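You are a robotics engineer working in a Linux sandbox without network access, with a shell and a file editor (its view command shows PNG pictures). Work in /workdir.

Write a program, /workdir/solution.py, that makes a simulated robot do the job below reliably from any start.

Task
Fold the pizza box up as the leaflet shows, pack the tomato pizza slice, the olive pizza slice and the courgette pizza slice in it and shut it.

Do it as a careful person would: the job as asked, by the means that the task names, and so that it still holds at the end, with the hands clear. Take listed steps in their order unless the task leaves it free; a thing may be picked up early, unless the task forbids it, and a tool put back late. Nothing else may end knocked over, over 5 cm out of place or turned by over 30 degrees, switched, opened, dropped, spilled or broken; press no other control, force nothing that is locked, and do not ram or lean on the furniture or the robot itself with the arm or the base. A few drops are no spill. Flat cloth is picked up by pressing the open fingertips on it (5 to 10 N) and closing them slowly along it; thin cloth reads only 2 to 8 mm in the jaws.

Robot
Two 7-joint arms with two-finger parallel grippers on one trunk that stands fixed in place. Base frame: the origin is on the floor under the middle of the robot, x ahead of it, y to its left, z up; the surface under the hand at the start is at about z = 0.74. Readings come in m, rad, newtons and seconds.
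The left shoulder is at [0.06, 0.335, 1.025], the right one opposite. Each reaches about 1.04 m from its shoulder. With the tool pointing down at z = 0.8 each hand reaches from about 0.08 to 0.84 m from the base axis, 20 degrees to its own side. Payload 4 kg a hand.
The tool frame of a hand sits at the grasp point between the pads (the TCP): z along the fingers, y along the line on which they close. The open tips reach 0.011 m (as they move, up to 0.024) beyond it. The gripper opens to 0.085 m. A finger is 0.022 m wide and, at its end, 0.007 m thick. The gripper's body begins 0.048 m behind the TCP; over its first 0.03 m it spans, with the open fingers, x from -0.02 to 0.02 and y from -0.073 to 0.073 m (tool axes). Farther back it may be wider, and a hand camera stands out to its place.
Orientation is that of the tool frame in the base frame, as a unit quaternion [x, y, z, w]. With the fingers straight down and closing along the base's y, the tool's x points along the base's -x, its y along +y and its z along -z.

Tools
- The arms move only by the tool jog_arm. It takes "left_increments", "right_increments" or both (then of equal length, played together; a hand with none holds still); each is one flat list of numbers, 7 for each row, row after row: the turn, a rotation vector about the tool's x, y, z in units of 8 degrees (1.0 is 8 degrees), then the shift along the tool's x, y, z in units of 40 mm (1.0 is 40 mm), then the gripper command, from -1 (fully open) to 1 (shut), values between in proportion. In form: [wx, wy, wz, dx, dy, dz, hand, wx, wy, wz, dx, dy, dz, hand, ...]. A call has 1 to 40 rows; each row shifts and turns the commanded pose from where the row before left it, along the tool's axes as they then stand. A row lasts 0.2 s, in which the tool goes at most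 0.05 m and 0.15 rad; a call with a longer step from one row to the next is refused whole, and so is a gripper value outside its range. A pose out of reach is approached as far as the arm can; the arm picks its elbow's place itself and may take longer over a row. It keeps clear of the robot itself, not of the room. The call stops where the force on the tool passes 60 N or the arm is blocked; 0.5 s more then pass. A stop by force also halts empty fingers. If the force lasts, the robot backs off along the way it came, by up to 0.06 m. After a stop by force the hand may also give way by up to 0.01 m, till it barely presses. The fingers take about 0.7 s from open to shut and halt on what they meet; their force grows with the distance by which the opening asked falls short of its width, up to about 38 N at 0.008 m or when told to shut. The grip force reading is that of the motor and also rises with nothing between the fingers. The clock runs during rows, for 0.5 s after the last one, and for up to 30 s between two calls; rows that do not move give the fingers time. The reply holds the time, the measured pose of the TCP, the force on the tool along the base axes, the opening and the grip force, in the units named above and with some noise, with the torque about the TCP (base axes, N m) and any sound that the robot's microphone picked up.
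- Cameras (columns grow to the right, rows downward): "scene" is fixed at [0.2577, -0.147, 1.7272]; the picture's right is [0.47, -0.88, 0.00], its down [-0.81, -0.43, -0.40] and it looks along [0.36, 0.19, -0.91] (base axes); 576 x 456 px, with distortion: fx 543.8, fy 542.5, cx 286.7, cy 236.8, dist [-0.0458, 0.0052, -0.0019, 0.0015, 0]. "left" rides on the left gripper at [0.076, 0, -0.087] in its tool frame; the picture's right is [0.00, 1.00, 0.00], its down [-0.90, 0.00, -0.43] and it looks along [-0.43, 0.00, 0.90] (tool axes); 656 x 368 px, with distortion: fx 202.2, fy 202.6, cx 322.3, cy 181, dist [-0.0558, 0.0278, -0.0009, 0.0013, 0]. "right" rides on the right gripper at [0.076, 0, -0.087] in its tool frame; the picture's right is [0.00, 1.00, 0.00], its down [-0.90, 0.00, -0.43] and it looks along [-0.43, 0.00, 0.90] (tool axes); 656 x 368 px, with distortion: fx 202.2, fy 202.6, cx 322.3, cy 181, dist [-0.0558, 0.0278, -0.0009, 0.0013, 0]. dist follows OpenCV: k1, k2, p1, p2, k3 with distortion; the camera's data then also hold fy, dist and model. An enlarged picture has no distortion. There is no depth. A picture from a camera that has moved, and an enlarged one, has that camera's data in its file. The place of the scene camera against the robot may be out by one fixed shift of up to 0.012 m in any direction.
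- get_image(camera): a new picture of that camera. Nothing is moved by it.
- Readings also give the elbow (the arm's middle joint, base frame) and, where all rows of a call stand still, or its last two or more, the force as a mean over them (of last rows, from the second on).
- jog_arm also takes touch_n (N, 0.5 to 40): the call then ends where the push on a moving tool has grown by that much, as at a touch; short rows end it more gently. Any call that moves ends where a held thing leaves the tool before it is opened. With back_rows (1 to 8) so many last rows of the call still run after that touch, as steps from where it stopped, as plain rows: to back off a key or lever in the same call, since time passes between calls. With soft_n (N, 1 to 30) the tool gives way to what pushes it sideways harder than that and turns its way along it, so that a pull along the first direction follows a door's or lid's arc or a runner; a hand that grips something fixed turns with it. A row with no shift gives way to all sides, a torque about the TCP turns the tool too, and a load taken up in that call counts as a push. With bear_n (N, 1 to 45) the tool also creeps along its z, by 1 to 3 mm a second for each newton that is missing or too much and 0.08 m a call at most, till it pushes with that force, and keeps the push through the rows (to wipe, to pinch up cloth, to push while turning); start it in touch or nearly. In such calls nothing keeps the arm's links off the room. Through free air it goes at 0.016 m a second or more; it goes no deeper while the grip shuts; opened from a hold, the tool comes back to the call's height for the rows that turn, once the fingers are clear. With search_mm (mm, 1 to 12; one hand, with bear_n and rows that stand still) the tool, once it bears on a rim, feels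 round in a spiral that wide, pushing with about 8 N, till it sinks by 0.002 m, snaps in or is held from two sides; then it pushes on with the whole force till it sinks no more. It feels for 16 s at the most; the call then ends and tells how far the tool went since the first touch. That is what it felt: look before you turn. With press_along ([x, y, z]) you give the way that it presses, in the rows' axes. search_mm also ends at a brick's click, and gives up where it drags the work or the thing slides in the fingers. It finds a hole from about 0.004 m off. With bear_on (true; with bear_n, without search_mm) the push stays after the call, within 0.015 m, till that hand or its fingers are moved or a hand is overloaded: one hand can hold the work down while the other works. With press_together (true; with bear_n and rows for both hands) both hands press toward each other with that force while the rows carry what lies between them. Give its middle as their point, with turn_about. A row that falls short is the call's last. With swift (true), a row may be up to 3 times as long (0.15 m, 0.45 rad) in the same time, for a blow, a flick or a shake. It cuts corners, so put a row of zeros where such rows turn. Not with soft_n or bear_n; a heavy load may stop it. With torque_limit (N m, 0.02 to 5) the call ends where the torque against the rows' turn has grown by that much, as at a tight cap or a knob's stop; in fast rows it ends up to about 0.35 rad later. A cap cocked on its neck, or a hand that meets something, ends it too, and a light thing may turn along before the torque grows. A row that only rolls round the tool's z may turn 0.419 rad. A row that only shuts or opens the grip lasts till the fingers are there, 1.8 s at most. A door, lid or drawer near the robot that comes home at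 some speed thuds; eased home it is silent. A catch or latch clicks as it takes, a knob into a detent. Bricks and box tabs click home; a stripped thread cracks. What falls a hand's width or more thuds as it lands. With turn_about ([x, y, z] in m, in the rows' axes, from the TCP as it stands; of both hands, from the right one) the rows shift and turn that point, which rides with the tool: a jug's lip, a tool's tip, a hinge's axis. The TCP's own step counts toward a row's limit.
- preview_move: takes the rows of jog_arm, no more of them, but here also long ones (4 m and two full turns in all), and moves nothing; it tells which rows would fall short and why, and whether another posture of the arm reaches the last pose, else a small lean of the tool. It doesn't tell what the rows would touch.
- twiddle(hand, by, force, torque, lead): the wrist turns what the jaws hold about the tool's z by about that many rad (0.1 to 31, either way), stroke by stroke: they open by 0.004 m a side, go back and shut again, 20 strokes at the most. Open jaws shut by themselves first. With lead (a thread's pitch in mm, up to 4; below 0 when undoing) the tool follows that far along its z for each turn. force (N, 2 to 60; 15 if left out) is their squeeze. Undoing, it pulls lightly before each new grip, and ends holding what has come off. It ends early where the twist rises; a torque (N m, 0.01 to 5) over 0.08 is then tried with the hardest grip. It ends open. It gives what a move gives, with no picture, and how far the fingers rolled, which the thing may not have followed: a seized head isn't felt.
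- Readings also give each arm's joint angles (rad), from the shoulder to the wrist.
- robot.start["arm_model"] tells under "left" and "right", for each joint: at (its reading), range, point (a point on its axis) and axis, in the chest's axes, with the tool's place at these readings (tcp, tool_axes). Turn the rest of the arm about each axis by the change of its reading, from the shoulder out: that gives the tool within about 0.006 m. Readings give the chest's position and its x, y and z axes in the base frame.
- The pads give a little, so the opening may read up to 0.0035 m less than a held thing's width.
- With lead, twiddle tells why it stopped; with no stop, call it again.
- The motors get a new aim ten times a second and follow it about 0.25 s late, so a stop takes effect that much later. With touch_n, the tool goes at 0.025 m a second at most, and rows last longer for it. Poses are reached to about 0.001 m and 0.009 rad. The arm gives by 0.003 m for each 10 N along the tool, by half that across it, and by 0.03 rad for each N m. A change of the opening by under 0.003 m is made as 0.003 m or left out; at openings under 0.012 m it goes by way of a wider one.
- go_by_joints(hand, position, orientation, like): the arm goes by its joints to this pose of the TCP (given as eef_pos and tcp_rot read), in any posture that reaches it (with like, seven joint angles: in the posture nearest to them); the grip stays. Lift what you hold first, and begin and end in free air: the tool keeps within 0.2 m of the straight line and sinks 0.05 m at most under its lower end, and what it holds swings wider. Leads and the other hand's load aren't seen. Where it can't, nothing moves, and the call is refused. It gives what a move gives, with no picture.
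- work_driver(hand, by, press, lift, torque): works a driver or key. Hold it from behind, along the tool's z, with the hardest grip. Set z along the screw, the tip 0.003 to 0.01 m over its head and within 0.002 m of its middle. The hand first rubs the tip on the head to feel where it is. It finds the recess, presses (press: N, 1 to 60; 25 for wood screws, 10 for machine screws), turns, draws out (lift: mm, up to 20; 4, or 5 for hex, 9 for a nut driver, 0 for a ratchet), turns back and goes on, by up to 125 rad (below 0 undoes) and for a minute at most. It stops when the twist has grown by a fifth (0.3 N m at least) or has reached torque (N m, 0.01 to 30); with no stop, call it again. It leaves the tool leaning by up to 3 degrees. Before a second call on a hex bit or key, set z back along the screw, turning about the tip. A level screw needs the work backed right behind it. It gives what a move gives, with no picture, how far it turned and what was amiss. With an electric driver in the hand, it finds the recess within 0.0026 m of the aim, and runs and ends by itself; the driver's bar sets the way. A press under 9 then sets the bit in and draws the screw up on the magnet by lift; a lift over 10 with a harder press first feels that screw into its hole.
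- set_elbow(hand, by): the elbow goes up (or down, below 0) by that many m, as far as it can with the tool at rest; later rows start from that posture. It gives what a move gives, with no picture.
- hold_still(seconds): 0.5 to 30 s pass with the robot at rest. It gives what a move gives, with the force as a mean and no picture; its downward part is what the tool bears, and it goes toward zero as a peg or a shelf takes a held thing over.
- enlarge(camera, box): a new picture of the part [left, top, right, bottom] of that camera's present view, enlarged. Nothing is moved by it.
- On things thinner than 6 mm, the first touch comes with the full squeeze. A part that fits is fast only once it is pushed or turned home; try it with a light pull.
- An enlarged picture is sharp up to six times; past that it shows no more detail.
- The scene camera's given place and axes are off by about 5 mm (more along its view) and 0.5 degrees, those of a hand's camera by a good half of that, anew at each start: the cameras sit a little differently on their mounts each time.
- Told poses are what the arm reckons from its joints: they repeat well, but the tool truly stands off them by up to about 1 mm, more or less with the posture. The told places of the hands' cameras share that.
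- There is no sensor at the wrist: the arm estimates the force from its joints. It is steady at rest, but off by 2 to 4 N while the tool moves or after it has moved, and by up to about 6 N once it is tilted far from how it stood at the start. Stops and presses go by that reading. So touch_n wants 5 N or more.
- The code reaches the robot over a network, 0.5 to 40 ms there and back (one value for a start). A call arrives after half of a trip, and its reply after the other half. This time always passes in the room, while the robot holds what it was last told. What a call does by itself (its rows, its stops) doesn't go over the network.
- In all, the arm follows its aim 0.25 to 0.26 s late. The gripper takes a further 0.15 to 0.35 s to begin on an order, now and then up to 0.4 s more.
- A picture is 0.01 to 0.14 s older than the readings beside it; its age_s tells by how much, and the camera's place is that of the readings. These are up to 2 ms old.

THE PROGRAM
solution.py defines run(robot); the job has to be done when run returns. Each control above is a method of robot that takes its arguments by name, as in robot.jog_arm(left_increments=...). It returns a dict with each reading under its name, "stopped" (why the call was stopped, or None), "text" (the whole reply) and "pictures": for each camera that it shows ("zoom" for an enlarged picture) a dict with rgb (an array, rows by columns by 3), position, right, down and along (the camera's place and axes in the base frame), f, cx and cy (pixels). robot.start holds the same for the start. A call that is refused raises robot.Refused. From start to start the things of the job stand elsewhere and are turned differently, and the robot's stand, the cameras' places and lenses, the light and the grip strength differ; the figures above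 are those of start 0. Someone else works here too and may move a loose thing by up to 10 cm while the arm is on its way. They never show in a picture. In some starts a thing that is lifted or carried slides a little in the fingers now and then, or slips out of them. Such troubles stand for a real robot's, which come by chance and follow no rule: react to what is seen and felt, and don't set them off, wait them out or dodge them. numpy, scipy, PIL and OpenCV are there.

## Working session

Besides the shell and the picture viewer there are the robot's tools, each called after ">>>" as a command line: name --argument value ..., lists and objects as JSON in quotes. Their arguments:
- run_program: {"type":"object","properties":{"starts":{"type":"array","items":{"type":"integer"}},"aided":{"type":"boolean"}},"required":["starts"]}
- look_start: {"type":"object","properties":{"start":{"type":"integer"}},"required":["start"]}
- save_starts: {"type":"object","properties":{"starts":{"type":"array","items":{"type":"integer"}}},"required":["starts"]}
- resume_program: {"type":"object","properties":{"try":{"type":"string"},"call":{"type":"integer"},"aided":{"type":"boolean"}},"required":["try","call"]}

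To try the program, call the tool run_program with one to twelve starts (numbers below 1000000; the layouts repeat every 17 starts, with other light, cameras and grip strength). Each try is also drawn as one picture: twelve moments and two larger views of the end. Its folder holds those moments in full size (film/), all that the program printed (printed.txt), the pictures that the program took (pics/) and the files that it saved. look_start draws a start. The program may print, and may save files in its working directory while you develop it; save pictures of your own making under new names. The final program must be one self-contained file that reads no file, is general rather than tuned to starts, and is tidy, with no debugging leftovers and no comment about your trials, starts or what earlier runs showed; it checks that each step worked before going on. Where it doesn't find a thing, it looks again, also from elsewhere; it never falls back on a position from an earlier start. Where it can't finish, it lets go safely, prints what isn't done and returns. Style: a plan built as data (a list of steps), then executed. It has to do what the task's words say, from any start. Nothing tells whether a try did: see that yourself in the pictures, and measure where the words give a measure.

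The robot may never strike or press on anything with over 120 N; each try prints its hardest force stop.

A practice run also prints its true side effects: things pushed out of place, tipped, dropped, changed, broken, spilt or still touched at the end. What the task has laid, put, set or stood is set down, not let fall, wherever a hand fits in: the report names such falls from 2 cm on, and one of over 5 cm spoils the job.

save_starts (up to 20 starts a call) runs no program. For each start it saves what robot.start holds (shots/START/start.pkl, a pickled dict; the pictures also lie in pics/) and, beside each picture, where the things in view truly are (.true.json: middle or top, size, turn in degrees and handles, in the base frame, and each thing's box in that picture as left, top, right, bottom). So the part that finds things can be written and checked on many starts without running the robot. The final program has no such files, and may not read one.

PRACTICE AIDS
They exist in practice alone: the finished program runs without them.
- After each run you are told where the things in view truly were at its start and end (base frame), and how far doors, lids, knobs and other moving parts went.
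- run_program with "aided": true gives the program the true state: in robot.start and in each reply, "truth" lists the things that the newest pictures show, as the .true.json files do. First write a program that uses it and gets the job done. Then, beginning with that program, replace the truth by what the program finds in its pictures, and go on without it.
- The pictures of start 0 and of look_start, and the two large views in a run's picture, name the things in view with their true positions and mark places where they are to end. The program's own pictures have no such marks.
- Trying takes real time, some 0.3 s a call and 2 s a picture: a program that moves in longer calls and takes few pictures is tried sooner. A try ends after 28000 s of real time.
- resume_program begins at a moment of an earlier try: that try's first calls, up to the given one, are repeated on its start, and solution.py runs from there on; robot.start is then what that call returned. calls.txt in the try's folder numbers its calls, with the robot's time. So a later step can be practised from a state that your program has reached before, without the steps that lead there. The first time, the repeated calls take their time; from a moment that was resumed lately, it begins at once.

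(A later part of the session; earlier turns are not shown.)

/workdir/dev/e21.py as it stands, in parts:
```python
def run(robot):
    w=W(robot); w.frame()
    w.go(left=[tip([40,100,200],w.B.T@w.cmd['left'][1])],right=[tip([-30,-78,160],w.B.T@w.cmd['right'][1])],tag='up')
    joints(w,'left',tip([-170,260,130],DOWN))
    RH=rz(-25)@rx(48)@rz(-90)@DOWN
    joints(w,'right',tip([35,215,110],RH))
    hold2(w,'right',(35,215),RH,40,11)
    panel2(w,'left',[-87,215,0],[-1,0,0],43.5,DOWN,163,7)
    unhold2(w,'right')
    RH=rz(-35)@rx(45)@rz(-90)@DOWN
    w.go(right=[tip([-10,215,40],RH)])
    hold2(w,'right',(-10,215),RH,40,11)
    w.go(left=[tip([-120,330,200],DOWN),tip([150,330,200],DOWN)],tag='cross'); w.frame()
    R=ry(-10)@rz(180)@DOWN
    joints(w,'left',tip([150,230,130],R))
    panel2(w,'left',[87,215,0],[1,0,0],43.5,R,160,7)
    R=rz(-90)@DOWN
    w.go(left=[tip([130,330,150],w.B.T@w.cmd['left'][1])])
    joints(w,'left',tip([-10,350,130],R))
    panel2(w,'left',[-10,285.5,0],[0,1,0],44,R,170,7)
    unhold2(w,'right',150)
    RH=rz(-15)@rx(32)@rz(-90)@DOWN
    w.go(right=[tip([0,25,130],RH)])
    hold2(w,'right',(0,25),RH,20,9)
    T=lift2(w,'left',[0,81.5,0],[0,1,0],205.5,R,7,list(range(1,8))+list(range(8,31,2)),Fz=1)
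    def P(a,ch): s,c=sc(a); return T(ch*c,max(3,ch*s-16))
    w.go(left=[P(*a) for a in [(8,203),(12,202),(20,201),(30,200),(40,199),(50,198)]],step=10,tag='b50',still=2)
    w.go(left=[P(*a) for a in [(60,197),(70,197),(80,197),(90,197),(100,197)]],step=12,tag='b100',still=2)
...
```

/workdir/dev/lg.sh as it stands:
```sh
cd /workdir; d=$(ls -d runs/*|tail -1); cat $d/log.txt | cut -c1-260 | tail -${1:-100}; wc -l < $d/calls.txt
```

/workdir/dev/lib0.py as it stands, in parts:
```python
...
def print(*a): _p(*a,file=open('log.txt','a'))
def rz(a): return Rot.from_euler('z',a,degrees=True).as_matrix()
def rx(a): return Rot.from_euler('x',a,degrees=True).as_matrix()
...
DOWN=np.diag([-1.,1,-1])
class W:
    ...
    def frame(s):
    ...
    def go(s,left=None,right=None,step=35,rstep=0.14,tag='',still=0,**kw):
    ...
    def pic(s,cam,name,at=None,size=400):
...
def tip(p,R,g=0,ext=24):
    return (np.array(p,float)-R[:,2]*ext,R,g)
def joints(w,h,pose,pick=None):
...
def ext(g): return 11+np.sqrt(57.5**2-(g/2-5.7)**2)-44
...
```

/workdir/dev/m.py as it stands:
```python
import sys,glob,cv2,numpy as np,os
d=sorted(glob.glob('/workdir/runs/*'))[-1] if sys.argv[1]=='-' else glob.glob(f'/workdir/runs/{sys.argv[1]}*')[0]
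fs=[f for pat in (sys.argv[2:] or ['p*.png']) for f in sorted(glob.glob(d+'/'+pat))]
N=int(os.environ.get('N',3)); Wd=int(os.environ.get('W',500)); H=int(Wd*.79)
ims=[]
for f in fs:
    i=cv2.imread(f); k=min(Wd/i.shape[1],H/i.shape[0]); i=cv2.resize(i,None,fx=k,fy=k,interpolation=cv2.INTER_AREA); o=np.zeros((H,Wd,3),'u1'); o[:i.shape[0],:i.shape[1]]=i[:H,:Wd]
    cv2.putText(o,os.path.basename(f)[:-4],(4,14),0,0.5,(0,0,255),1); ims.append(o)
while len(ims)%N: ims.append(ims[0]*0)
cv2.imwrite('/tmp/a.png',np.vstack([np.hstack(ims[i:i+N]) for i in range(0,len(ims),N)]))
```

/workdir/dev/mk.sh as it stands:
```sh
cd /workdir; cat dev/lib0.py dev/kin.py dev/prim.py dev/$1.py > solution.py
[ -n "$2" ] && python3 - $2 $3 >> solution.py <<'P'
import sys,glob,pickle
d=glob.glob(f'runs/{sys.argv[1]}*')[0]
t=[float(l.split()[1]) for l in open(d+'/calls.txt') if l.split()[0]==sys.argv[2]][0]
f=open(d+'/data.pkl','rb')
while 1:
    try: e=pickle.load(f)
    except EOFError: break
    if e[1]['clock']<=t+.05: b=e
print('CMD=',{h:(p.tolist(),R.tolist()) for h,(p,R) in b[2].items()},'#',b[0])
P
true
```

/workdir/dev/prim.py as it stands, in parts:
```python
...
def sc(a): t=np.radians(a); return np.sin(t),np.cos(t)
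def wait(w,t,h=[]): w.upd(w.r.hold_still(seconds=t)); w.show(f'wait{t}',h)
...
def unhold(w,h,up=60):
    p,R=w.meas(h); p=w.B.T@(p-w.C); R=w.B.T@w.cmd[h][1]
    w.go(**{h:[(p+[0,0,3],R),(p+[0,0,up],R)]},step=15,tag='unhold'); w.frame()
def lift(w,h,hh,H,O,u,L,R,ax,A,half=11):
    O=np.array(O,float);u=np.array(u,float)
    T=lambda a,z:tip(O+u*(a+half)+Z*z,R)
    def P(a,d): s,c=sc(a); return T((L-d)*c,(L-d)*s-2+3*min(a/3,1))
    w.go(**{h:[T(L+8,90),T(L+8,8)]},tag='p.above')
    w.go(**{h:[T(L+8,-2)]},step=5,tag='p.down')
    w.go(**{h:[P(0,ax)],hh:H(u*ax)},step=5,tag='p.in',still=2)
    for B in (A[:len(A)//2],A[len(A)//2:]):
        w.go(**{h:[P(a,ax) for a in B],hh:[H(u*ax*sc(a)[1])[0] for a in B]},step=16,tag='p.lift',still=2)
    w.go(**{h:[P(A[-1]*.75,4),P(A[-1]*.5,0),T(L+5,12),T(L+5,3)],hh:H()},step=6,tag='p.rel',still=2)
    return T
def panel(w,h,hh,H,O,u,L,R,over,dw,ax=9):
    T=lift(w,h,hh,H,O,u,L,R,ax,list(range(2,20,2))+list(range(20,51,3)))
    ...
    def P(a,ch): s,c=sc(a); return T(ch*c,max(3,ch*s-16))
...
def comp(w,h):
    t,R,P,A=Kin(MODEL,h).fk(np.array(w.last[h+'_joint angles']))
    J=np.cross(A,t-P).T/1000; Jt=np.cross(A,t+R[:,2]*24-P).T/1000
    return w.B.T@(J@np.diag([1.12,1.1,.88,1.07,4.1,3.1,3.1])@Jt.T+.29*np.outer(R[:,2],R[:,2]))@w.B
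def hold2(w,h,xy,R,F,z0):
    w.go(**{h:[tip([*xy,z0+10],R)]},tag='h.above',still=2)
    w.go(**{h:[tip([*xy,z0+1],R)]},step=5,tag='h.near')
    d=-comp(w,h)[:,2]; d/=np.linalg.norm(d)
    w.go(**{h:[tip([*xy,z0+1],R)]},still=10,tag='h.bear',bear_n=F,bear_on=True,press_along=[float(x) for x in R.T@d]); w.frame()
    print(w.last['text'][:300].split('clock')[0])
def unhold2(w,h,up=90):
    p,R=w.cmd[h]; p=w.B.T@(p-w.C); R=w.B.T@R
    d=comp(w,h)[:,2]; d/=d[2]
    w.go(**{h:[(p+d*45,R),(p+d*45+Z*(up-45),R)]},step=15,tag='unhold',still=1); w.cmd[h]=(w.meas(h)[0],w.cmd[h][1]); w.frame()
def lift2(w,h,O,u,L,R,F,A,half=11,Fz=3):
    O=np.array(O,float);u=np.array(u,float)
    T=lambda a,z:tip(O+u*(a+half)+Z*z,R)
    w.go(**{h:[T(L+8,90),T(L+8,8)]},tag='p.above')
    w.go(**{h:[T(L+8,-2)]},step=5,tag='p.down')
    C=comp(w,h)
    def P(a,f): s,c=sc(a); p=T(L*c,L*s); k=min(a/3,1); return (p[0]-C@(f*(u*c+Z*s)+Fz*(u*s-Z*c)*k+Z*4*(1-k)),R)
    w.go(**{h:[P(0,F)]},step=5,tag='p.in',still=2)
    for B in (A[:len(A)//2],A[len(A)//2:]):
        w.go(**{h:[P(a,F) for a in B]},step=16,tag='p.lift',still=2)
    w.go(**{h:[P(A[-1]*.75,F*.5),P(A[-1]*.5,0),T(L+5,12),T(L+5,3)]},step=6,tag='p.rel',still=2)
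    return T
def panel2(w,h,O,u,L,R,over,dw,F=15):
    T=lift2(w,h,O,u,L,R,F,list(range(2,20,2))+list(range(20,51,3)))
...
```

```bash
cd /workdir
python3 - <<'P'
s=open('/workdir/dev/prim.py').read()
a=s.index('def hold2'); b=s.index('def lift2')
s=s[:a]+'''def hold2(w,h,xy,R,F,z0):
    w.go(**{h:[tip([*xy,z0+12],R),tip([*xy,z0+1],R)]},tag='h.near')
    C=comp(w,h); F=min(F,27/np.linalg.norm(C[:,2])); p=tip([*xy,z0],R)[0]
    H=lambda f=np.zeros(3):[(p-C@(Z*F+f),R,0)]
    w.go(**{h:H()},step=6,still=2,tag=f'h.press{F:.0f}'); w.frame()
    w.H=(h,H)
def unhold2(w,h,up=90): unhold(w,h,up)
'''+s[b:]
s=s.replace("w.go(**{h:[P(0,F)]},step=5,tag='p.in',still=2)","hh,H=w.H; k=max(0,F-6)\n    w.go(**{h:[P(0,F)],hh:H(-u*k)},step=5,tag='p.in',still=2)")
s=s.replace("w.go(**{h:[P(a,F) for a in B]},step=16","w.go(**{h:[P(a,F) for a in B],hh:[H(-u*k*sc(a)[1])[0] for a in B]},step=16")
s=s.replace("P(A[-1]*.5,0),T(L+5,12),T(L+5,3)]},step=6,tag='p.rel',still=2)\n    return T\ndef panel2","P(A[-1]*.5,0),T(L+5,12),T(L+5,3)],hh:H()},step=6,tag='p.rel',still=2)\n    return T\ndef panel2")
open('/workdir/dev/prim.py','w').write(s)
s=open('/workdir/dev/e21.py').read()
s=s.replace("    panel2(w,'left',[-87,215,0],[-1,0,0],43.5,DOWN,163,7)\n","""    for F in (7,9,11,13):
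        lift2(w,'left',[-87,215,0],[-1,0,0],43.5,DOWN,F,list(range(2,20,2))+list(range(20,51,3))); w.frame()
        if w.T['pizza box left lid wing']['now']>12: break
    panel2(w,'left',[-87,215,0],[-1,0,0],43.5,DOWN,163,7,11)
""").replace("R,160,7)","R,160,7,11)").replace("R,170,7)","R,170,7,11)\n    assert w.T['pizza box left lid wing']['now']>80 and w.T['pizza box right lid wing']['now']>80")
open('/workdir/dev/e21.py','w').write(s)
P
sed -n '/^def lift2/,/^def panel2/p' dev/prim.py; sh dev/mk.sh e21 029 126
```

```text
def lift2(w,h,O,u,L,R,F,A,half=11,Fz=3):
    O=np.array(O,float);u=np.array(u,float)
    T=lambda a,z:tip(O+u*(a+half)+Z*z,R)
    w.go(**{h:[T(L+8,90),T(L+8,8)]},tag='p.above')
    w.go(**{h:[T(L+8,-2)]},step=5,tag='p.down')
    C=comp(w,h)
    def P(a,f): s,c=sc(a); p=T(L*c,L*s); k=min(a/3,1); return (p[0]-C@(f*(u*c+Z*s)+Fz*(u*s-Z*c)*k+Z*4*(1-k)),R)
    hh,H=w.H; k=max(0,F-6)
    w.go(**{h:[P(0,F)],hh:H(-u*k)},step=5,tag='p.in',still=2)
    for B in (A[:len(A)//2],A[len(A)//2:]):
        w.go(**{h:[P(a,F) for a in B],hh:[H(-u*k*sc(a)[1])[0] for a in B]},step=16,tag='p.lift',still=2)
    w.go(**{h:[P(A[-1]*.75,F*.5),P(A[-1]*.5,0),T(L+5,12),T(L+5,3)],hh:H()},step=6,tag='p.rel',still=2)
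    return T
def panel2(w,h,O,u,L,R,over,dw,F=15):
```

>>> resume_program --try "029_start11" --call 126 --aided true

```text
start 11: the program crashed; ended at 534 s after 77 calls; force stops 0; side effects: pizza box is still touched; picture: runs/034_start11/film.png
truly, at the start (base frame, m): pizza box middle [0.589, 0.226, 0.741], turned 0.0 degrees; tomato pizza slice middle [0.524, -0.095, 0.762], turned -154.0 degrees; pizza box inside top [0.589, 0.227, 0.743], turned 0.0 degrees; olive pizza slice middle [0.555, -0.167, 0.762], turned -160.0 degrees; courgette pizza slice middle [0.585, -0.239, 0.762], turned -160.0 degrees; pizza board middle [0.555, -0.167, 0.746], turned -157.0 degrees; pizza box back wall middle [0.589, 0.333, 0.741], turned to -0.0 degrees (shut 90.0, open 0.0); pizza box left back ear middle [0.472, 0.332, 0.741], turned to 0.0 degrees (shut 90.0, open 0.0); pizza box left side middle [0.472, 0.225, 0.741], turned to 0.0 degrees (shut 90.0, open 0.0); pizza box lid middle [0.588, 0.435, 0.741], turned to 0.0 degrees (shut 90.0, open 0.0); pizza box left lid wing middle [0.482, 0.438, 0.741], turned to 0.0 degrees (shut 90.0, open 0.0); pizza box right back ear middle [0.706, 0.333, 0.741], turned to 0.0 degrees (shut 90.0, open 0.0); pizza box right side middle [0.706, 0.226, 0.741], turned to 0.0 degrees (shut 90.0, open 0.0); pizza box right lid wing middle [0.695, 0.439, 0.741], turned to 0.0 degrees (shut 90.0, open 0.0); pizza box front wall middle [0.59, 0.118, 0.741], turned to -0.0 degrees (shut 90.0, open 0.0); pizza box left front ear middle [0.473, 0.118, 0.741], turned to -0.0 degrees (shut 90.0, open 0.0)
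truly, at the end (base frame, m): pizza box middle [0.586, 0.199, 0.741], turned 8.0 degrees; tomato pizza slice middle [0.524, -0.095, 0.762], turned -154.0 degrees; pizza box inside top [0.586, 0.201, 0.743], turned 8.0 degrees; pizza box inner wall middle [0.597, 0.126, 0.767], turned to 86.0 degrees (shut 90.0, open 0.0); pizza box left side middle [0.496, 0.186, 0.767], turned to 89.8 degrees (shut 90.0, open 0.0); pizza box left back ear middle [0.512, 0.27, 0.767], turned to 84.6 degrees (shut 90.0, open 0.0); pizza box wall top middle [0.598, 0.122, 0.792], turned to 93.2 degrees (shut 90.0, open 0.0); pizza box front wall middle [0.598, 0.118, 0.767], turned to 89.5 degrees (shut 90.0, open 0.0); pizza box right back ear middle [0.637, 0.287, 0.767], turned to 88.3 degrees (shut 90.0, open 0.0); pizza box right side middle [0.677, 0.213, 0.767], turned to 89.8 degrees (shut 90.0, open 0.0); pizza box back wall middle [0.571, 0.306, 0.742], turned to 0.0 degrees (shut 90.0, open 0.0); pizza box left front ear middle [0.536, 0.113, 0.767], turned to 89.6 degrees (shut 90.0, open 0.0); pizza box right front ear middle [0.659, 0.131, 0.767], turned to 89.6 degrees (shut 90.0, open 0.0); pizza box lid middle [0.556, 0.407, 0.741], turned to -0.0 degrees (shut 90.0, open 0.0); pizza box left lid wing middle [0.471, 0.397, 0.761], turned to 95.2 degrees (shut 90.0, open 0.0); pizza box right lid wing middle [0.641, 0.422, 0.761], turned to 93.3 degrees (shut 90.0, open 0.0)
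truly, parts that move: pizza box back wall turns from 90 (shut) to 0 (open) degrees: -0 at the start, -0.1 to -0 on the way, 0 at the end; pizza box left back ear turns from 90 (shut) to 0 (open) degrees: 0 at the start, 0 to 84.7 on the way, 84.6 at the end; pizza box left side turns from 90 (shut) to 0 (open) degrees: 0 at the start, 0 to 89.8 on the way, 89.8 at the end; pizza box lid turns from 90 (shut) to 0 (open) degrees: 0 at the start, 0 to 0.1 on the way, -0 at the end; pizza box left lid wing turns from 90 (shut) to 0 (open) degrees: 0 at the start, 0 to 160.6 on the way, 95.2 at the end; pizza box right back ear turns from 90 (shut) to 0 (open) degrees: 0 at the start, 0 to 88.3 on the way, 88.3 at the end; pizza box right side turns from 90 (shut) to 0 (open) degrees: 0 at the start, 0 to 89.8 on the way, 89.8 at the end; pizza box right lid wing turns from 90 (shut) to 0 (open) degrees: 0 at the start, 0 to 157.4 on the way, 93.3 at the end
Traceback (most recent call last):
  File "solution.py", line 288, in run
    unhold2(w,'right',45)
    ~~~~~~~^^^^^^^^^^^^^^
  File "solution.py", line 228, in unhold2
    def unhold2(w,h,up=90): unhold(w,h,up)
                            ~~~~~~^^^^^^^^
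  File "solution.py", line 142, in unhold
    w.go(**{h:[(p+[0,0,3],R),(p+[0,0,up],R)]},step=15,tag='unhold'); w.frame()
    ~~~~^^^^^^^^^^^^^^^^^^^^^^^^^^^^^^^^^^^^^^^^^^^^^^^^^^^^^^^^^^^
  File "solution.py", line 50, in go
    if r['stopped'] and not getattr(s,'lenient',0): raise SystemError('stop')
                                                    ^^^^^^^^^^^^^^^^^^^^^^^^^
SystemError: stop
```

```bash
cd /workdir; sh dev/lg.sh | cut -c1-150 | tail -n +5 | grep -v -e p.above -e p.down -e p.up -e joints;  N=3 W=500 python3 dev/m.py -
```

```text
335 h.press18 r: e6.9,2.5,25.0 r1.7 F-1.7,0.2,19.0  | box=595,209,9.0,0
339 p.in l: e-2.8,-0.5,0.8 F-5.8,-0.6,4.3 r: e7.7,1.9,25.4 r1.9 F-2.0,-1.4,19.0  | iw=85.9
342 p.lift l: e0.5,-0.2,-0.0 F0.5,-0.4,-0.9 r: e7.8,2.0,25.4 r1.9 F-2.1,-1.1,19.3  | 
345 p.lift l: e0.2,-0.4,-0.7 F-0.3,0.5,-0.4 r: e7.5,2.2,25.2 r1.9 F-2.1,-1.1,19.2  | 
348 p.rel l: e0.3,-0.4,0.1 F0.6,-0.6,-0.3 r: e6.9,2.4,25.0 r1.9 F-2.3,-0.3,19.1  | lbe=84.6
352 p.in l: e-3.9,-0.3,0.6 F-8.8,-0.8,5.1 r: e9.8,1.2,26.2 r2.1 F-0.2,-0.5,19.1  | 
355 p.lift l: e-4.8,0.0,-3.0 r0.8 F-8.5,-0.4,-3.9 r: e9.9,1.5,26.0 r2.2 F1.8,0.9,18.2  | llw=17.3
358 p.lift l: e-4.1,0.0,0.4 F-8.6,-0.2,2.9 r: e9.2,1.9,25.7 r2.1 F0.3,-0.4,19.1  | llw=48.9
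360 p.rel l: e0.5,-0.2,0.1 F1.3,-0.8,0.4 r: e7.5,3.0,25.0 r2.0 F-0.9,0.5,19.5  | llw=22.0
365 p.in l: e-2.6,-0.1,0.7 F-6.8,0.5,3.8 r: e11.7,0.9,27.1 r2.2 F2.8,-2.1,19.5  | llw=22.1
368 p.lift l: e-0.4,0.0,-1.0 F-2.3,-0.5,-2.3 r: e11.3,1.0,26.9 r2.2 F2.4,-2.4,19.6  | llw=37.7
370 p.lift l: e-1.1,-0.2,-0.6 F-3.1,-0.2,-2.1 r: e9.9,1.6,26.3 r2.0 F1.8,-1.7,19.0  | llw=57.0
373 p.rel l: e0.7,0.3,-0.2 F0.8,-0.1,-0.4 r: e6.8,3.0,25.1 r1.8 F-1.6,-1.7,18.5  | llw=26.7
376 p.80 l: e-0.8,-0.1,0.2 F-3.0,1.2,0.0  | llw=83.1
378 over163 l: e-0.7,-0.2,1.6 F-1.7,-0.4,2.4  | llw=159.9
386 wait7 l: e-0.4,-0.1,1.3 F-1.0,-0.1,2.2 r: e6.8,3.0,25.1 r1.8 F-1.3,-1.3,18.3  | llw=160.6
389 back l: e0.2,0.2,0.3 F1.2,-0.6,-0.6  | llw=95.3
392 unhold r: e-1.0,0.6,-0.9 F0.1,0.7,-1.9  | box=594,209,9.0,0
394  r: e-0.1,0.9,-1.2 F0.0,1.4,-0.8  | 
395 h.near r: e-0.1,0.0,-1.2 F-0.9,2.5,-1.1  | 
397 h.press18 r: e6.2,4.5,24.5 r1.9 F0.4,0.4,18.6  | 
401 cross l: e0.4,1.0,1.0 F0.4,-0.2,-0.2  | 
421 p.in l: e6.2,0.5,8.5 r0.9 F8.7,0.4,6.6 r: e1.5,6.1,22.7 r1.6 F-5.0,0.5,18.3  | 
423 p.lift l: e6.3,0.5,2.1 r1.0 F13.6,0.7,-3.1 r: e1.6,6.1,22.8 r1.6 F-5.7,0.0,18.7  | rlw=14.6
426 p.lift l: e7.6,0.7,7.9 r1.4 F13.6,0.4,6.3 r: e2.8,5.8,23.3 r1.7 F-3.6,0.3,18.2  | rlw=46.3
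429 p.rel l: e0.3,0.4,0.2 F0.2,-0.1,-0.1 r: e5.9,4.7,24.5 r1.8 F-1.3,0.1,18.3  | rlw=20.4
432 p.80 l: e2.0,0.3,3.1 F3.5,-0.7,1.7  | rlw=83.9
434 over160 l: e1.1,0.5,3.1 F1.2,-0.1,4.5  | rlw=156.3
442 wait7 l: e0.9,0.5,2.6 F1.2,-0.1,4.0 r: e5.9,4.7,24.5 r1.8 F-1.1,0.1,18.1  | rlw=157.4
445 back l: e-0.2,0.3,-0.4 F-0.6,-0.3,-0.7  | rlw=93.3
448  l: e-0.1,-0.8,0.1 F1.2,-0.7,0.2  | 
456 p.in l: e1.4,6.3,3.2 r0.9 F1.6,8.0,3.8 r: e7.4,1.2,23.2 r1.7 F-0.3,-3.1,18.6  | 
459 p.lift l: e0.7,7.0,-0.1 r1.0 F2.1,9.4,-2.5 r: e7.3,1.4,23.2 r1.7 F-0.4,-3.4,18.8  | lf=17.6
462 p.lift l: e0.4,-0.3,0.4 F0.6,0.0,-0.6 r: e6.9,2.5,23.7 r1.8 F0.1,-1.8,18.3  | lf=3.3
465 p.rel l: e0.7,0.3,0.3 F-0.4,0.3,0.4 r: e5.9,4.8,24.5 r1.8 F-0.9,-0.2,18.9  | 
467 p.80 l: e0.6,0.2,0.7 F0.3,-0.1,-0.6  | lf=4.1
470 over170 l: e0.3,-0.1,0.6 F-0.2,0.2,1.0  | 
478 wait7 l: e0.4,0.0,0.7 F-0.2,0.1,1.0 r: e5.9,4.9,24.5 r1.8 F-0.8,0.0,18.9  | box=594,210,9.0,0
481 back l: e0.7,-0.5,0.3 F0.6,-0.6,0.2  | 
485 unhold r: e-0.8,0.3,-1.1 F-0.6,2.6,-2.4  | box=594,209,9.0,0
488  r: e-0.8,1.0,-1.8 F-0.9,2.5,-0.1  | 
489 h.near r: e-0.7,0.9,-1.1 F-0.1,1.6,0.7  | 
491 h.press20 r: e6.2,4.1,20.0 r1.5 F-0.1,1.2,22.7  | iw=86.0
496 p.in l: e2.4,3.1,5.5 F1.5,4.0,6.7 r: e6.5,3.1,19.8 r1.5 F-0.5,-0.0,23.9  | lf=0.5
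498 p.lift l: e1.4,-0.3,0.9 F1.0,-0.1,-0.5 r: e6.5,3.1,19.8 r1.5 F-0.7,-0.1,24.1  | lf=2.9
501 p.lift l: e-0.2,0.3,0.4 F1.0,-0.9,-0.9 r: e6.5,3.2,19.8 r1.5 F-0.6,-0.1,24.2  | 
506 p.rel l: e0.5,-0.4,1.0 F-1.0,0.3,0.6 r: e6.3,4.0,20.0 r1.5 F-0.5,-0.1,24.1  | lf=2.4
511 b50 l: e0.5,0.5,0.4 F0.2,-0.0,0.1  | 
515 b100 l: e0.8,-0.2,0.7 F0.4,-0.5,-0.2  | 
522 wait7  | 
526 rel l: e0.6,-0.4,1.4 F0.5,-0.9,-0.1  | 
530 b90 l: e0.5,-0.5,0.4 F0.5,-0.7,-0.7  | 
532 l35 l: e3.6,4.8,13.0 r1.1 F-1.0,7.6,17.3  | 
534 unhold r: e-9.3,-8.8,-44.0 r3.6 F1.3,2.7,0.3  STOP stopped in row 5 (right hand): the arm was blocked (hand on the other arm); the commanded pose 
203
```

```bash
cd /workdir; cat > /tmp/s.py <<'P'
import glob,pickle,re,numpy as np
from scipy.spatial.transform import Rotation as Rot
for n in ('012','016','019','030','034'):
    d=glob.glob(f'runs/{n}*')[0]; L=[l for l in open(d+'/log.txt') if l[0].isdigit()]
    fh=open(d+'/data.pkl','rb'); i=0
    while 1:
        try: tag,r,cmd=pickle.load(fh)
        except EOFError: break
        l=L[i]; i+=1
        if tag in('p.in','p.lift'):
            m=re.search(r'\b(llw|rlw|lf|ls|rs)=([\d.]+)',l)
            h='left'
            p=np.array(r[h+'_eef_pos'])*1000; R=Rot.from_quat(r[h+'_tcp_rot']).as_matrix(); z=(p+24*R[:,2])[2]-740
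            a=float(m[2]) if m else 0; Ln=51.5 if m and m[1] in('ls','rs') else 43.7
            print(n,tag,m and m[1],a,'tipz %.1f slip %.1f'%(z,z-Ln*np.sin(np.radians(a))-1.5+1.5*np.cos(np.radians(a))),np.round(r[h+'_ft_force']),r['clock'])
P
python3 /tmp/s.py
```

```text
Traceback (most recent call last):
  File "/tmp/s.py", line 9, in <module>
    l=L[i]; i+=1
      ~^^^
IndexError: list index out of range
```

```bash
cd /workdir; sed -i "s/('012','016','019','030','034')/('016','019','030','034')/; s/        l=L\[i\]; i+=1/        l=([x for x in L if x.startswith(f\"{r['clock']:.0f} {tag} \")] or [''])[0]/" /tmp/s.py; python3 /tmp/s.py
```

```text
016 p.in None 0 tipz 0.3 slip 0.3 [-16.  -0.  11.] 18.9
016 p.lift ls 13.7 tipz 12.4 slip 0.2 [-16.  -2.  -0.] 21.8
016 p.lift ls 44.7 tipz 36.1 slip -0.6 [-18.   1.  12.] 24.7
016 p.in rs 1.9 tipz 1.8 slip 0.1 [16. -2.  1.] 52.8
016 p.lift rs 22.3 tipz 19.6 slip -0.0 [15. -2.  0.] 55.7
016 p.lift rs 50.0 tipz 39.1 slip -0.9 [10. -1.  4.] 58.6
016 p.in None 0 tipz 5.8 slip 5.8 [-2. 13. 34.] 186.1
016 p.lift None 0 tipz 5.8 slip 5.8 [-2. 13. 34.] 189.0
016 p.lift None 0 tipz 6.0 slip 6.0 [ 1.  9. 34.] 191.9
019 p.in None 0 tipz 0.2 slip 0.2 [-17.  -1.  10.] 19.0
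019 p.lift ls 13.3 tipz 12.1 slip 0.2 [-16.  -1.  -1.] 21.9
019 p.lift ls 44.3 tipz 35.7 slip -0.7 [-18.   0.  12.] 24.8
019 p.in rs 1.1 tipz 1.0 slip 0.0 [16. -3.  0.] 53.0
019 p.lift rs 21.5 tipz 18.9 slip -0.1 [14. -2.  0.] 55.9
019 p.lift rs 50.0 tipz 39.6 slip -0.4 [10. -1.  5.] 58.8
019 p.in None 0 tipz 5.7 slip 5.7 [-5. 12. 34.] 197.9
019 p.lift None 0 tipz 5.9 slip 5.9 [-5. 12. 34.] 200.8
019 p.lift None 0 tipz 6.0 slip 6.0 [-3.  8. 34.] 203.8
030 p.in None 0 tipz 0.3 slip 0.3 [-19.  -3.  12.] 341.6
030 p.lift llw 12.4 tipz 9.8 slip 0.4 [-13.  -3.  -2.] 344.5
030 p.lift llw 40.2 tipz 28.7 slip 0.1 [-14.  -2.   6.] 347.4
030 p.in rlw 0.9 tipz 3.1 slip 2.4 [19.  2. -0.] 400.5
030 p.lift rlw 20.9 tipz 17.4 slip 1.7 [16.  3.  0.] 403.4
030 p.lift rlw 50.4 tipz 35.5 slip 1.3 [11.  3.  5.] 406.3
030 p.in None 0 tipz -0.1 slip -0.1 [ 1. 12.  2.] 436.1
030 p.lift lf 17.7 tipz 12.8 slip -0.6 [ 1. 12. -3.] 439.1
030 p.lift lf 46.7 tipz 31.2 slip -1.1 [-2.  9.  5.] 442.0
034 p.in None 0 tipz 0.0 slip 0.0 [-6. -2.  4.] 339.3
034 p.lift None 0 tipz 16.0 slip 16.0 [ 1. -0. -1.] 342.2
034 p.lift None 0 tipz 32.1 slip 32.1 [-0.  0. -0.] 345.1
034 p.in None 0 tipz 0.1 slip 0.1 [-9. -2.  5.] 351.9
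034 p.lift llw 17.3 tipz 13.0 slip -0.1 [-8. -2. -4.] 354.9
034 p.lift llw 48.9 tipz 32.7 slip -0.7 [-8. -2.  3.] 357.8
034 p.in llw 22.1 tipz 0.4 slip -16.2 [-7. -0.  4.] 364.7
034 p.lift llw 37.7 tipz 14.9 slip -12.1 [-2. -1. -2.] 367.6
034 p.lift llw 57.0 tipz 31.2 slip -6.1 [-3. -1. -2.] 370.5
034 p.in None 0 tipz 2.1 slip 2.1 [8. 2. 7.] 420.6
034 p.lift rlw 14.6 tipz 12.9 slip 1.9 [13.  3. -3.] 423.4
034 p.lift rlw 46.3 tipz 33.4 slip 1.3 [13.  2.  6.] 426.4
034 p.in None 0 tipz -0.2 slip -0.2 [0. 8. 4.] 456.3
034 p.lift lf 17.6 tipz 13.4 slip 0.1 [ 1. 10. -2.] 459.2
034 p.lift lf 3.3 tipz 29.2 slip 26.7 [ 1.  0. -1.] 462.1
034 p.in lf 0.5 tipz 2.6 slip 2.2 [1. 4. 7.] 495.6
034 p.lift lf 2.9 tipz 36.1 slip 33.9 [ 1.  0. -0.] 498.3
034 p.lift None 0 tipz 101.1 slip 101.1 [ 1. -1. -1.] 501.2
```

```bash
cd /workdir
grep -n "44[5-9]\.\|45[0-4]\." runs/034*/calls.txt; cat > dev/e23.py <<'P'
def slices(w):
    R=rx(20)@rz(-90)@DOWN
    def G(p,R,g): return (np.array(p,float)-R[:,2]*ext(41),R,g)
    for i,(n,x,g) in enumerate((('tomato',46,40),('olive',-46,39),('courgette',0,41))):
        t=w.T[n+' pizza slice']; c=w.B.T@(np.array(t['centre'])*1000-w.C); a=t['yaw']-np.degrees(np.arctan2(w.B[1,0],w.B[0,0]))
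        a=(a-90+90+60)%180-90-60
        Rp=rz(a)@R; c[2]=25
        if i==2:
            w.go(right=[G([0,2,90],R,10)],still=3); w.go(right=[G([0,2,14],R,10)],step=15); w.go(right=[G([0,2,14],R,44)],still=4,tag='spread'); w.go(right=[G([0,2,14],R,38)],still=2);w.go(right=[G([0,2,130],R,60)])
        if i==0: joints(w,'right',G(c+Z*110,Rp,60))
        else: w.go(right=[G(c+Z*110,Rp,60)])
        w.go(right=[G(c+Z*30,Rp,60),G(c,Rp,60)],step=20,still=1)
        if i==0: w.pic('right','r')
        w.go(right=[G(c,Rp,47)],still=3); w.go(right=[G(c,Rp,g)],still=4,tag='grip')
        w.go(right=[G(c+Z*100,Rp,g)],step=20,still=3,tag='lift'); print(w.T[n+' pizza slice'])
        w.go(right=[G([x,2,125],R,g)],step=25,rstep=.1); w.go(right=[G([x,2,30],R,g),G([x,2,16.5],R,g)],step=15,still=2,tag='set')
        w.go(right=[G([x,2,16.5],R,g+5)],still=4,tag='open'); w.go(right=[G([x,2,125],R,g+5)],step=20)
    w.pic('scene','b',[0,0,50],400)
    for n in('tomato','olive','courgette'): t=w.T[n+' pizza slice']; print(w.B.T@(np.array(t['centre'])*1000-w.C),t['yaw'])
def run(robot):
    w=W(robot); w.frame()
    p,RH=w.cmd['right']; p=w.B.T@(p-w.C); RH=w.B.T@RH; C=comp(w,'right')
    w.H=('right',lambda f=np.zeros(3):[(p-C@f,RH,0)])
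    R=w.B.T@w.cmd['left'][1]
    panel2(w,'left',[-10,285.5,0],[0,1,0],44,R,170,7,15)
    assert w.T['pizza box lid flap']['now']>80
    unhold2(w,'right',150)
    RH=rz(-15)@rx(32)@rz(-90)@DOWN
    w.go(right=[tip([0,25,130],RH)])
    hold2(w,'right',(0,25),RH,20,9)
    T=lift2(w,'left',[0,81.5,0],[0,1,0],205.5,R,8,list(range(1,8))+list(range(8,31,2)),Fz=1)
    def P(a,ch): s,c=sc(a); return T(ch*c,max(3,ch*s-16))
    w.go(left=[P(*a) for a in [(8,203),(12,202),(20,201),(30,200),(40,199),(50,198)]],step=10,tag='b50',still=2)
    assert w.T['pizza box back wall']['now']>20
    w.go(left=[P(*a) for a in [(60,197),(70,197),(80,197),(90,197),(100,197)]],step=12,tag='b100',still=2)
    wait(w,7)
    w.go(left=[P(*a) for a in [(90,197),(80,197),(70,200),(60,210),(55,230)]],step=12,tag='rel',still=2)
    unhold2(w,'right',150)
    slices(w)
    RS=rx(35)@rz(-90)@DOWN
    w.go(right=[tip([0,-130,120],RS),tip([0,-115,20],RS),tip([0,-93,20],RS)],tag='stop')
    w.go(left=[P(*a) for a in [(60,200),(70,197),(80,197),(90,197)]],step=12,tag='b90',still=2)
    def Q(l,r,d=0): s,c=sc(l); return tip([0,81.5-r*s+(1.5-d)*c+11,52.6+r*c+(1.5-d)*s],R)
    for L in ((10,20,30),(45,55),(60,65)):
        w.go(left=[Q(l,125) for l in L],step=12,tag=f'l{L[-1]}',still=2)
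    w.go(right=[tip([0,-200,40],RS)])
    for L in ((70,),(75,),(80,),(85,),(90,)):
        w.go(left=[Q(l,125) for l in L],step=8,tag=f'l{L[-1]}',still=2)
        if L[-1] in(70,80): w.pic('scene','b',[0,0,50],350)
    for d in (3,7,12): w.go(left=[Q(90,125,d)],step=4,tag=f'd{d}',still=2)
    w.pic('scene','b',[0,0,50],350)
    wait(w,7)
    w.go(left=[Q(90,125,-10)],step=4,tag='up',still=2)
    w.go(left=[Q(90,125,-120)],step=8,tag='up',still=2)
    w.pic('scene','b',[0,0,50],350)
P
```

```text
170:170 445.2 s jog_arm
171:171 446.4 s jog_arm
172:172 447.6 s jog_arm
173:173 451.4 s go_by_joints
174:174 453.7 s jog_arm
175:175 454.6 s jog_arm
```

```bash
cd /workdir; sh dev/mk.sh e23 034 173
```

```text
(no output)
```

>>> resume_program --try "034_start11" --call 173 --aided true

```text
start 11: the program crashed; ended at 508 s after 22 calls; force stops 0; side effects: pizza box is still touched; pizza box flap is still touched; picture: runs/035_start11/film.png
truly, at the start (base frame, m): pizza box middle [0.589, 0.226, 0.741], turned 0.0 degrees; tomato pizza slice middle [0.524, -0.095, 0.762], turned -154.0 degrees; pizza box inside top [0.589, 0.227, 0.743], turned 0.0 degrees; olive pizza slice middle [0.555, -0.167, 0.762], turned -160.0 degrees; courgette pizza slice middle [0.585, -0.239, 0.762], turned -160.0 degrees; pizza board middle [0.555, -0.167, 0.746], turned -157.0 degrees; pizza box back wall middle [0.589, 0.333, 0.741], turned to -0.0 degrees (shut 90.0, open 0.0); pizza box left back ear middle [0.472, 0.332, 0.741], turned to 0.0 degrees (shut 90.0, open 0.0); pizza box left side middle [0.472, 0.225, 0.741], turned to 0.0 degrees (shut 90.0, open 0.0); pizza box lid middle [0.588, 0.435, 0.741], turned to 0.0 degrees (shut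 90.0, open 0.0); pizza box left lid wing middle [0.482, 0.438, 0.741], turned to 0.0 degrees (shut 90.0, open 0.0); pizza box right back ear middle [0.706, 0.333, 0.741], turned to 0.0 degrees (shut 90.0, open 0.0); pizza box right side middle [0.706, 0.226, 0.741], turned to 0.0 degrees (shut 90.0, open 0.0); pizza box right lid wing middle [0.695, 0.439, 0.741], turned to 0.0 degrees (shut 90.0, open 0.0); pizza box front wall middle [0.59, 0.118, 0.741], turned to -0.0 degrees (shut 90.0, open 0.0); pizza box left front ear middle [0.473, 0.118, 0.741], turned to -0.0 degrees (shut 90.0, open 0.0)
truly, at the end (base frame, m): pizza box middle [0.594, 0.209, 0.741], turned 9.0 degrees; tomato pizza slice middle [0.524, -0.095, 0.762], turned -154.0 degrees; pizza box inside top [0.594, 0.211, 0.743], turned 9.0 degrees; pizza box lid flap middle [0.565, 0.399, 0.884], turned to 99.4 degrees (shut 90.0, open 0.0); pizza box left side middle [0.503, 0.195, 0.767], turned to 89.8 degrees (shut 90.0, open 0.0); pizza box left back ear middle [0.519, 0.28, 0.767], turned to 84.6 degrees (shut 90.0, open 0.0); pizza box inner wall middle [0.605, 0.136, 0.767], turned to 86.0 degrees (shut 90.0, open 0.0); pizza box right back ear middle [0.644, 0.297, 0.767], turned to 88.3 degrees (shut 90.0, open 0.0); pizza box wall top middle [0.606, 0.132, 0.792], turned to 93.2 degrees (shut 90.0, open 0.0); pizza box back wall middle [0.577, 0.315, 0.743], turned to 3.5 degrees (shut 90.0, open 0.0); pizza box front wall middle [0.606, 0.129, 0.767], turned to 89.5 degrees (shut 90.0, open 0.0); pizza box right side middle [0.684, 0.223, 0.767], turned to 89.8 degrees (shut 90.0, open 0.0); pizza box lid middle [0.568, 0.379, 0.81], turned to 55.5 degrees (shut 90.0, open 0.0);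 pizza box right front ear middle [0.667, 0.141, 0.767], turned to 89.6 degrees (shut 90.0, open 0.0); pizza box right lid wing middle [0.655, 0.377, 0.823], turned to 93.3 degrees (shut 90.0, open 0.0); pizza box left lid wing middle [0.486, 0.351, 0.823], turned to 95.2 degrees (shut 90.0, open 0.0)
truly, parts that move: pizza box back wall turns from 90 (shut) to 0 (open) degrees: -0 at the start, -0.1 to 14.6 on the way, 3.5 at the end; pizza box left back ear turns from 90 (shut) to 0 (open) degrees: 0 at the start, 0 to 84.7 on the way, 84.6 at the end; pizza box left side turns from 90 (shut) to 0 (open) degrees: 0 at the start, 0 to 89.8 on the way, 89.8 at the end; pizza box lid turns from 90 (shut) to 0 (open) degrees: 0 at the start, 0 to 55.5 on the way, 55.5 at the end; pizza box left lid wing turns from 90 (shut) to 0 (open) degrees: 0 at the start, 0 to 160.6 on the way, 95.2 at the end; pizza box right back ear turns from 90 (shut) to 0 (open) degrees: 0 at the start, 0 to 88.3 on the way, 88.3 at the end; pizza box right side turns from 90 (shut) to 0 (open) degrees: 0 at the start, 0 to 89.8 on the way, 89.8 at the end; pizza box right lid wing turns from 90 (shut) to 0 (open) degrees: 0 at the start, 0 to 157.4 on the way, 93.3 at the end
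Traceback (most recent call last):
  File "solution.py", line 283, in run
    assert w.T['pizza box back wall']['now']>20
           ^^^^^^^^^^^^^^^^^^^^^^^^^^^^^^^^^^^^
AssertionError
```

```bash
cd /workdir; sh dev/lg.sh | cut -c1-150 | grep -v -e p.above -e p.down -e p.up -e joints -e "^[0-9]*  ";  N=3 W=500 python3 dev/m.py -
```

```text
456 p.in l: e1.5,9.9,3.7 r1.4 F2.6,13.1,3.8 r: e8.7,-1.0,22.2 r1.6 F-0.6,-6.9,18.2  | box=594,210,9.0,0
458 p.lift l: e1.1,10.4,0.4 r1.4 F1.9,12.9,-0.2 r: e8.6,-0.6,22.3 r1.6 F-1.3,-7.2,18.5  | lf=17.5 wt=93.3
461 p.lift l: e2.8,10.0,5.4 r1.4 F3.6,11.6,6.6 r: e7.7,1.3,23.0 r1.7 F-0.8,-4.6,18.6  | lf=48.1
464 p.rel l: e-0.1,0.3,0.3 F0.2,-0.7,0.3 r: e5.9,5.5,24.5 r1.9 F-0.7,0.4,19.2  | lf=21.0
467 p.80 l: e0.6,2.2,0.8 F0.3,4.2,-0.5  | lf=80.7
469 over170 l: e0.6,-0.2,1.4 F1.0,1.2,3.1  | lf=166.8
477 wait7 l: e0.4,0.3,1.2 F1.7,0.5,2.5 r: e5.9,5.5,24.5 r1.9 F-0.6,0.5,19.1  | lf=167.1
480 back l: e0.7,0.1,0.4 F0.4,-0.4,0.0  | lf=99.4
484 unhold r: e0.1,0.4,-1.4 F-0.5,1.4,-1.9  | wt=93.2
488 h.near r: e0.1,2.1,-1.2 F-0.7,0.2,0.4  | 
490 h.press20 r: e6.3,5.2,20.0 r1.5 F-0.6,1.5,20.8  | 
493 p.in l: e1.2,4.5,2.7 F0.1,5.9,3.9 r: e6.9,3.6,19.7 r1.5 F-0.4,-0.6,21.4  | lf=99.5
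496 p.lift l: e0.2,4.0,0.1 F1.6,4.6,0.7 r: e6.9,3.6,19.7 r1.5 F-0.7,-0.8,21.5  | bw=5.2 iw=86.0 l=6.4
499 p.lift l: e0.3,1.8,0.5 F1.6,3.4,0.9 r: e6.7,3.9,19.7 r1.5 F-0.7,-0.7,21.5  | bw=14.6 l=20.4
504 p.rel l: e-0.0,-0.3,1.0 F-0.2,-0.4,0.1 r: e6.2,5.2,19.9 r1.5 F-0.5,1.5,20.9  | bw=0 l=2.6 lf=99.4
508 b50 l: e0.6,0.3,1.7 F0.8,2.7,1.9  | bw=3.5 l=55.5 box=594,209,9.0,0
195Traceback (most recent call last):
  File "/workdir/dev/m.py", line 10, in <module>
    cv2.imwrite('/tmp/a.png',np.vstack([np.hstack(ims[i:i+N]) for i in range(0,len(ims),N)]))
                             ~~~~~~~~~^^^^^^^^^^^^^^^^^^^^^^^^^^^^^^^^^^^^^^^^^^^^^^^^^^^^^^
    return _nx.concatenate(arrs, 0, dtype=dtype, casting=casting)
           ~~~~~~~~~~~~~~~^^^^^^^^^^^^^^^^^^^^^^^^^^^^^^^^^^^^^^^
ValueError: need at least one array to concatenate
```

```bash
cd /workdir
python3 - <<'P'
s=open('/workdir/dev/e23.py').read()
a=s.index("    T=lift2(w,'left',[0,81.5,0]"); b=s.index("    unhold2(w,'right',150)\n    slices")
s=s[:a]+'''    T=lambda a,z:tip([0,81.5+a+11,z],R)
    def P(a,ch,dn=16): s,c=sc(a); return T(ch*c,ch*s-dn)
    w.go(left=[T(213,90),T(213,8)]); w.go(left=[T(213,-2)],step=5); w.go(left=[T(200,-2)],step=5,still=1,tag='in')
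    Pa=lambda a:P(a,np.interp(a,[0,20],[200,198.5]),np.interp(a,[0,2,40,70],[2,0,0,16]))
    w.go(left=[Pa(a) for a in [1,2,3,4,5,6,7,8]+list(range(10,31,2))],tag='b30',still=2)
    w.go(left=[Pa(a) for a in range(33,70,3)],tag='b69',still=2)
    assert w.T['pizza box back wall']['now']>20
    w.go(left=[Pa(a) for a in range(72,115,3)],tag='b114',still=2)
    wait(w,7)
    w.go(left=[P(*a) for a in [(105,198),(90,198),(80,198),(70,202),(60,212),(55,230)]],step=12,tag='rel',still=2)
'''+s[b:]
open('/workdir/dev/e23.py','w').write(s)
P
sh dev/mk.sh e23 034 173
```

```text
(no output)
```

>>> resume_program --try "034_start11" --call 173 --aided true

```text
start 11: the program crashed; ended at 501 s after 20 calls; force stops 0; side effects: pizza box is still touched; picture: runs/036_start11/film.png
truly, at the start (base frame, m): pizza box middle [0.589, 0.226, 0.741], turned 0.0 degrees; tomato pizza slice middle [0.524, -0.095, 0.762], turned -154.0 degrees; pizza box inside top [0.589, 0.227, 0.743], turned 0.0 degrees; olive pizza slice middle [0.555, -0.167, 0.762], turned -160.0 degrees; courgette pizza slice middle [0.585, -0.239, 0.762], turned -160.0 degrees; pizza board middle [0.555, -0.167, 0.746], turned -157.0 degrees; pizza box back wall middle [0.589, 0.333, 0.741], turned to -0.0 degrees (shut 90.0, open 0.0); pizza box left back ear middle [0.472, 0.332, 0.741], turned to 0.0 degrees (shut 90.0, open 0.0); pizza box left side middle [0.472, 0.225, 0.741], turned to 0.0 degrees (shut 90.0, open 0.0); pizza box lid middle [0.588, 0.435, 0.741], turned to 0.0 degrees (shut 90.0, open 0.0); pizza box left lid wing middle [0.482, 0.438, 0.741], turned to 0.0 degrees (shut 90.0, open 0.0); pizza box right back ear middle [0.706, 0.333, 0.741],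 turned to 0.0 degrees (shut 90.0, open 0.0); pizza box right side middle [0.706, 0.226, 0.741], turned to 0.0 degrees (shut 90.0, open 0.0); pizza box right lid wing middle [0.695, 0.439, 0.741], turned to 0.0 degrees (shut 90.0, open 0.0); pizza box front wall middle [0.59, 0.118, 0.741], turned to -0.0 degrees (shut 90.0, open 0.0); pizza box left front ear middle [0.473, 0.118, 0.741], turned to -0.0 degrees (shut 90.0, open 0.0)
truly, at the end (base frame, m): pizza box middle [0.594, 0.21, 0.741], turned 9.0 degrees; tomato pizza slice middle [0.524, -0.095, 0.762], turned -154.0 degrees; pizza box inside top [0.594, 0.211, 0.743], turned 9.0 degrees; olive pizza slice middle [0.555, -0.167, 0.762], turned -160.0 degrees; courgette pizza slice middle [0.585, -0.239, 0.762], turned -160.0 degrees; pizza box inner wall middle [0.605, 0.136, 0.767], turned to 86.0 degrees (shut 90.0, open 0.0); pizza box left side middle [0.503, 0.196, 0.767], turned to 89.8 degrees (shut 90.0, open 0.0); pizza box left back ear middle [0.519, 0.28, 0.767], turned to 84.6 degrees (shut 90.0, open 0.0); pizza box right back ear middle [0.644, 0.297, 0.767], turned to 88.3 degrees (shut 90.0, open 0.0); pizza box wall top middle [0.606, 0.132, 0.792], turned to 93.2 degrees (shut 90.0, open 0.0); pizza box front wall middle [0.606, 0.129, 0.767], turned to 89.5 degrees (shut 90.0, open 0.0); pizza box right side middle [0.685, 0.224, 0.767], turned to 89.8 degrees (shut 90.0, open 0.0); pizza box back wall middle [0.578, 0.316, 0.742], turned to 1.7 degrees (shut 90.0, open 0.0); pizza box lid flap middle [0.553, 0.477, 0.804], turned to 99.4 degrees (shut 90.0, open 0.0); pizza box lid middle [0.563, 0.414, 0.764], turned to 14.4 degrees (shut 90.0, open 0.0); pizza box right lid wing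 middle [0.648, 0.424, 0.784], turned to 93.3 degrees (shut 90.0, open 0.0)
truly, parts that move: pizza box back wall turns from 90 (shut) to 0 (open) degrees: -0 at the start, -0 to 14.2 on the way, 1.7 at the end; pizza box left back ear turns from 90 (shut) to 0 (open) degrees: 0 at the start, 0 to 84.6 on the way, 84.6 at the end; pizza box left side turns from 90 (shut) to 0 (open) degrees: 0 at the start, 0 to 89.8 on the way, 89.8 at the end; pizza box lid turns from 90 (shut) to 0 (open) degrees: 0 at the start, 0 to 20.8 on the way, 14.4 at the end; pizza box left lid wing turns from 90 (shut) to 0 (open) degrees: 0 at the start, 0 to 95.3 on the way, 95.3 at the end; pizza box right back ear turns from 90 (shut) to 0 (open) degrees: 0 at the start, 0 to 88.3 on the way, 88.3 at the end; pizza box right side turns from 90 (shut) to 0 (open) degrees: 0 at the start, 0 to 89.8 on the way, 89.8 at the end; pizza box right lid wing turns from 90 (shut) to 0 (open) degrees: 0 at the start, 0 to 93.3 on the way, 93.3 at the end
Traceback (most recent call last):
  File "solution.py", line 286, in run
    assert w.T['pizza box back wall']['now']>20
           ^^^^^^^^^^^^^^^^^^^^^^^^^^^^^^^^^^^^
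AssertionError
```

```bash
cd /workdir; sh dev/lg.sh | cut -c1-150 | tail -n +14 | grep -v -e p.above -e p.down -e p.up -e joints -e "^[0-9]*  ";  N=3 W=500 python3 dev/m.py -
```

```text
487 h.near r: e-0.1,1.3,-1.3 F0.1,4.4,0.9  | 
489 h.press20 r: e6.1,4.3,20.1 r1.4 F-0.7,0.6,22.4  | 
493 in l: e0.4,3.9,1.8 F-1.1,5.0,0.0  | 
498 b30 l: e0.1,2.1,1.0 F1.1,3.9,0.1  | bw=14.2 iw=86.0 l=20.8
501 b69 l: e0.5,-0.0,1.5 F-0.2,0.0,-0.4  | bw=1.7 l=14.4 lf=99.4
193Traceback (most recent call last):
  File "/workdir/dev/m.py", line 10, in <module>
    cv2.imwrite('/tmp/a.png',np.vstack([np.hstack(ims[i:i+N]) for i in range(0,len(ims),N)]))
                             ~~~~~~~~~^^^^^^^^^^^^^^^^^^^^^^^^^^^^^^^^^^^^^^^^^^^^^^^^^^^^^^
    return _nx.concatenate(arrs, 0, dtype=dtype, casting=casting)
           ~~~~~~~~~~~~~~~^^^^^^^^^^^^^^^^^^^^^^^^^^^^^^^^^^^^^^^
ValueError: need at least one array to concatenate
```

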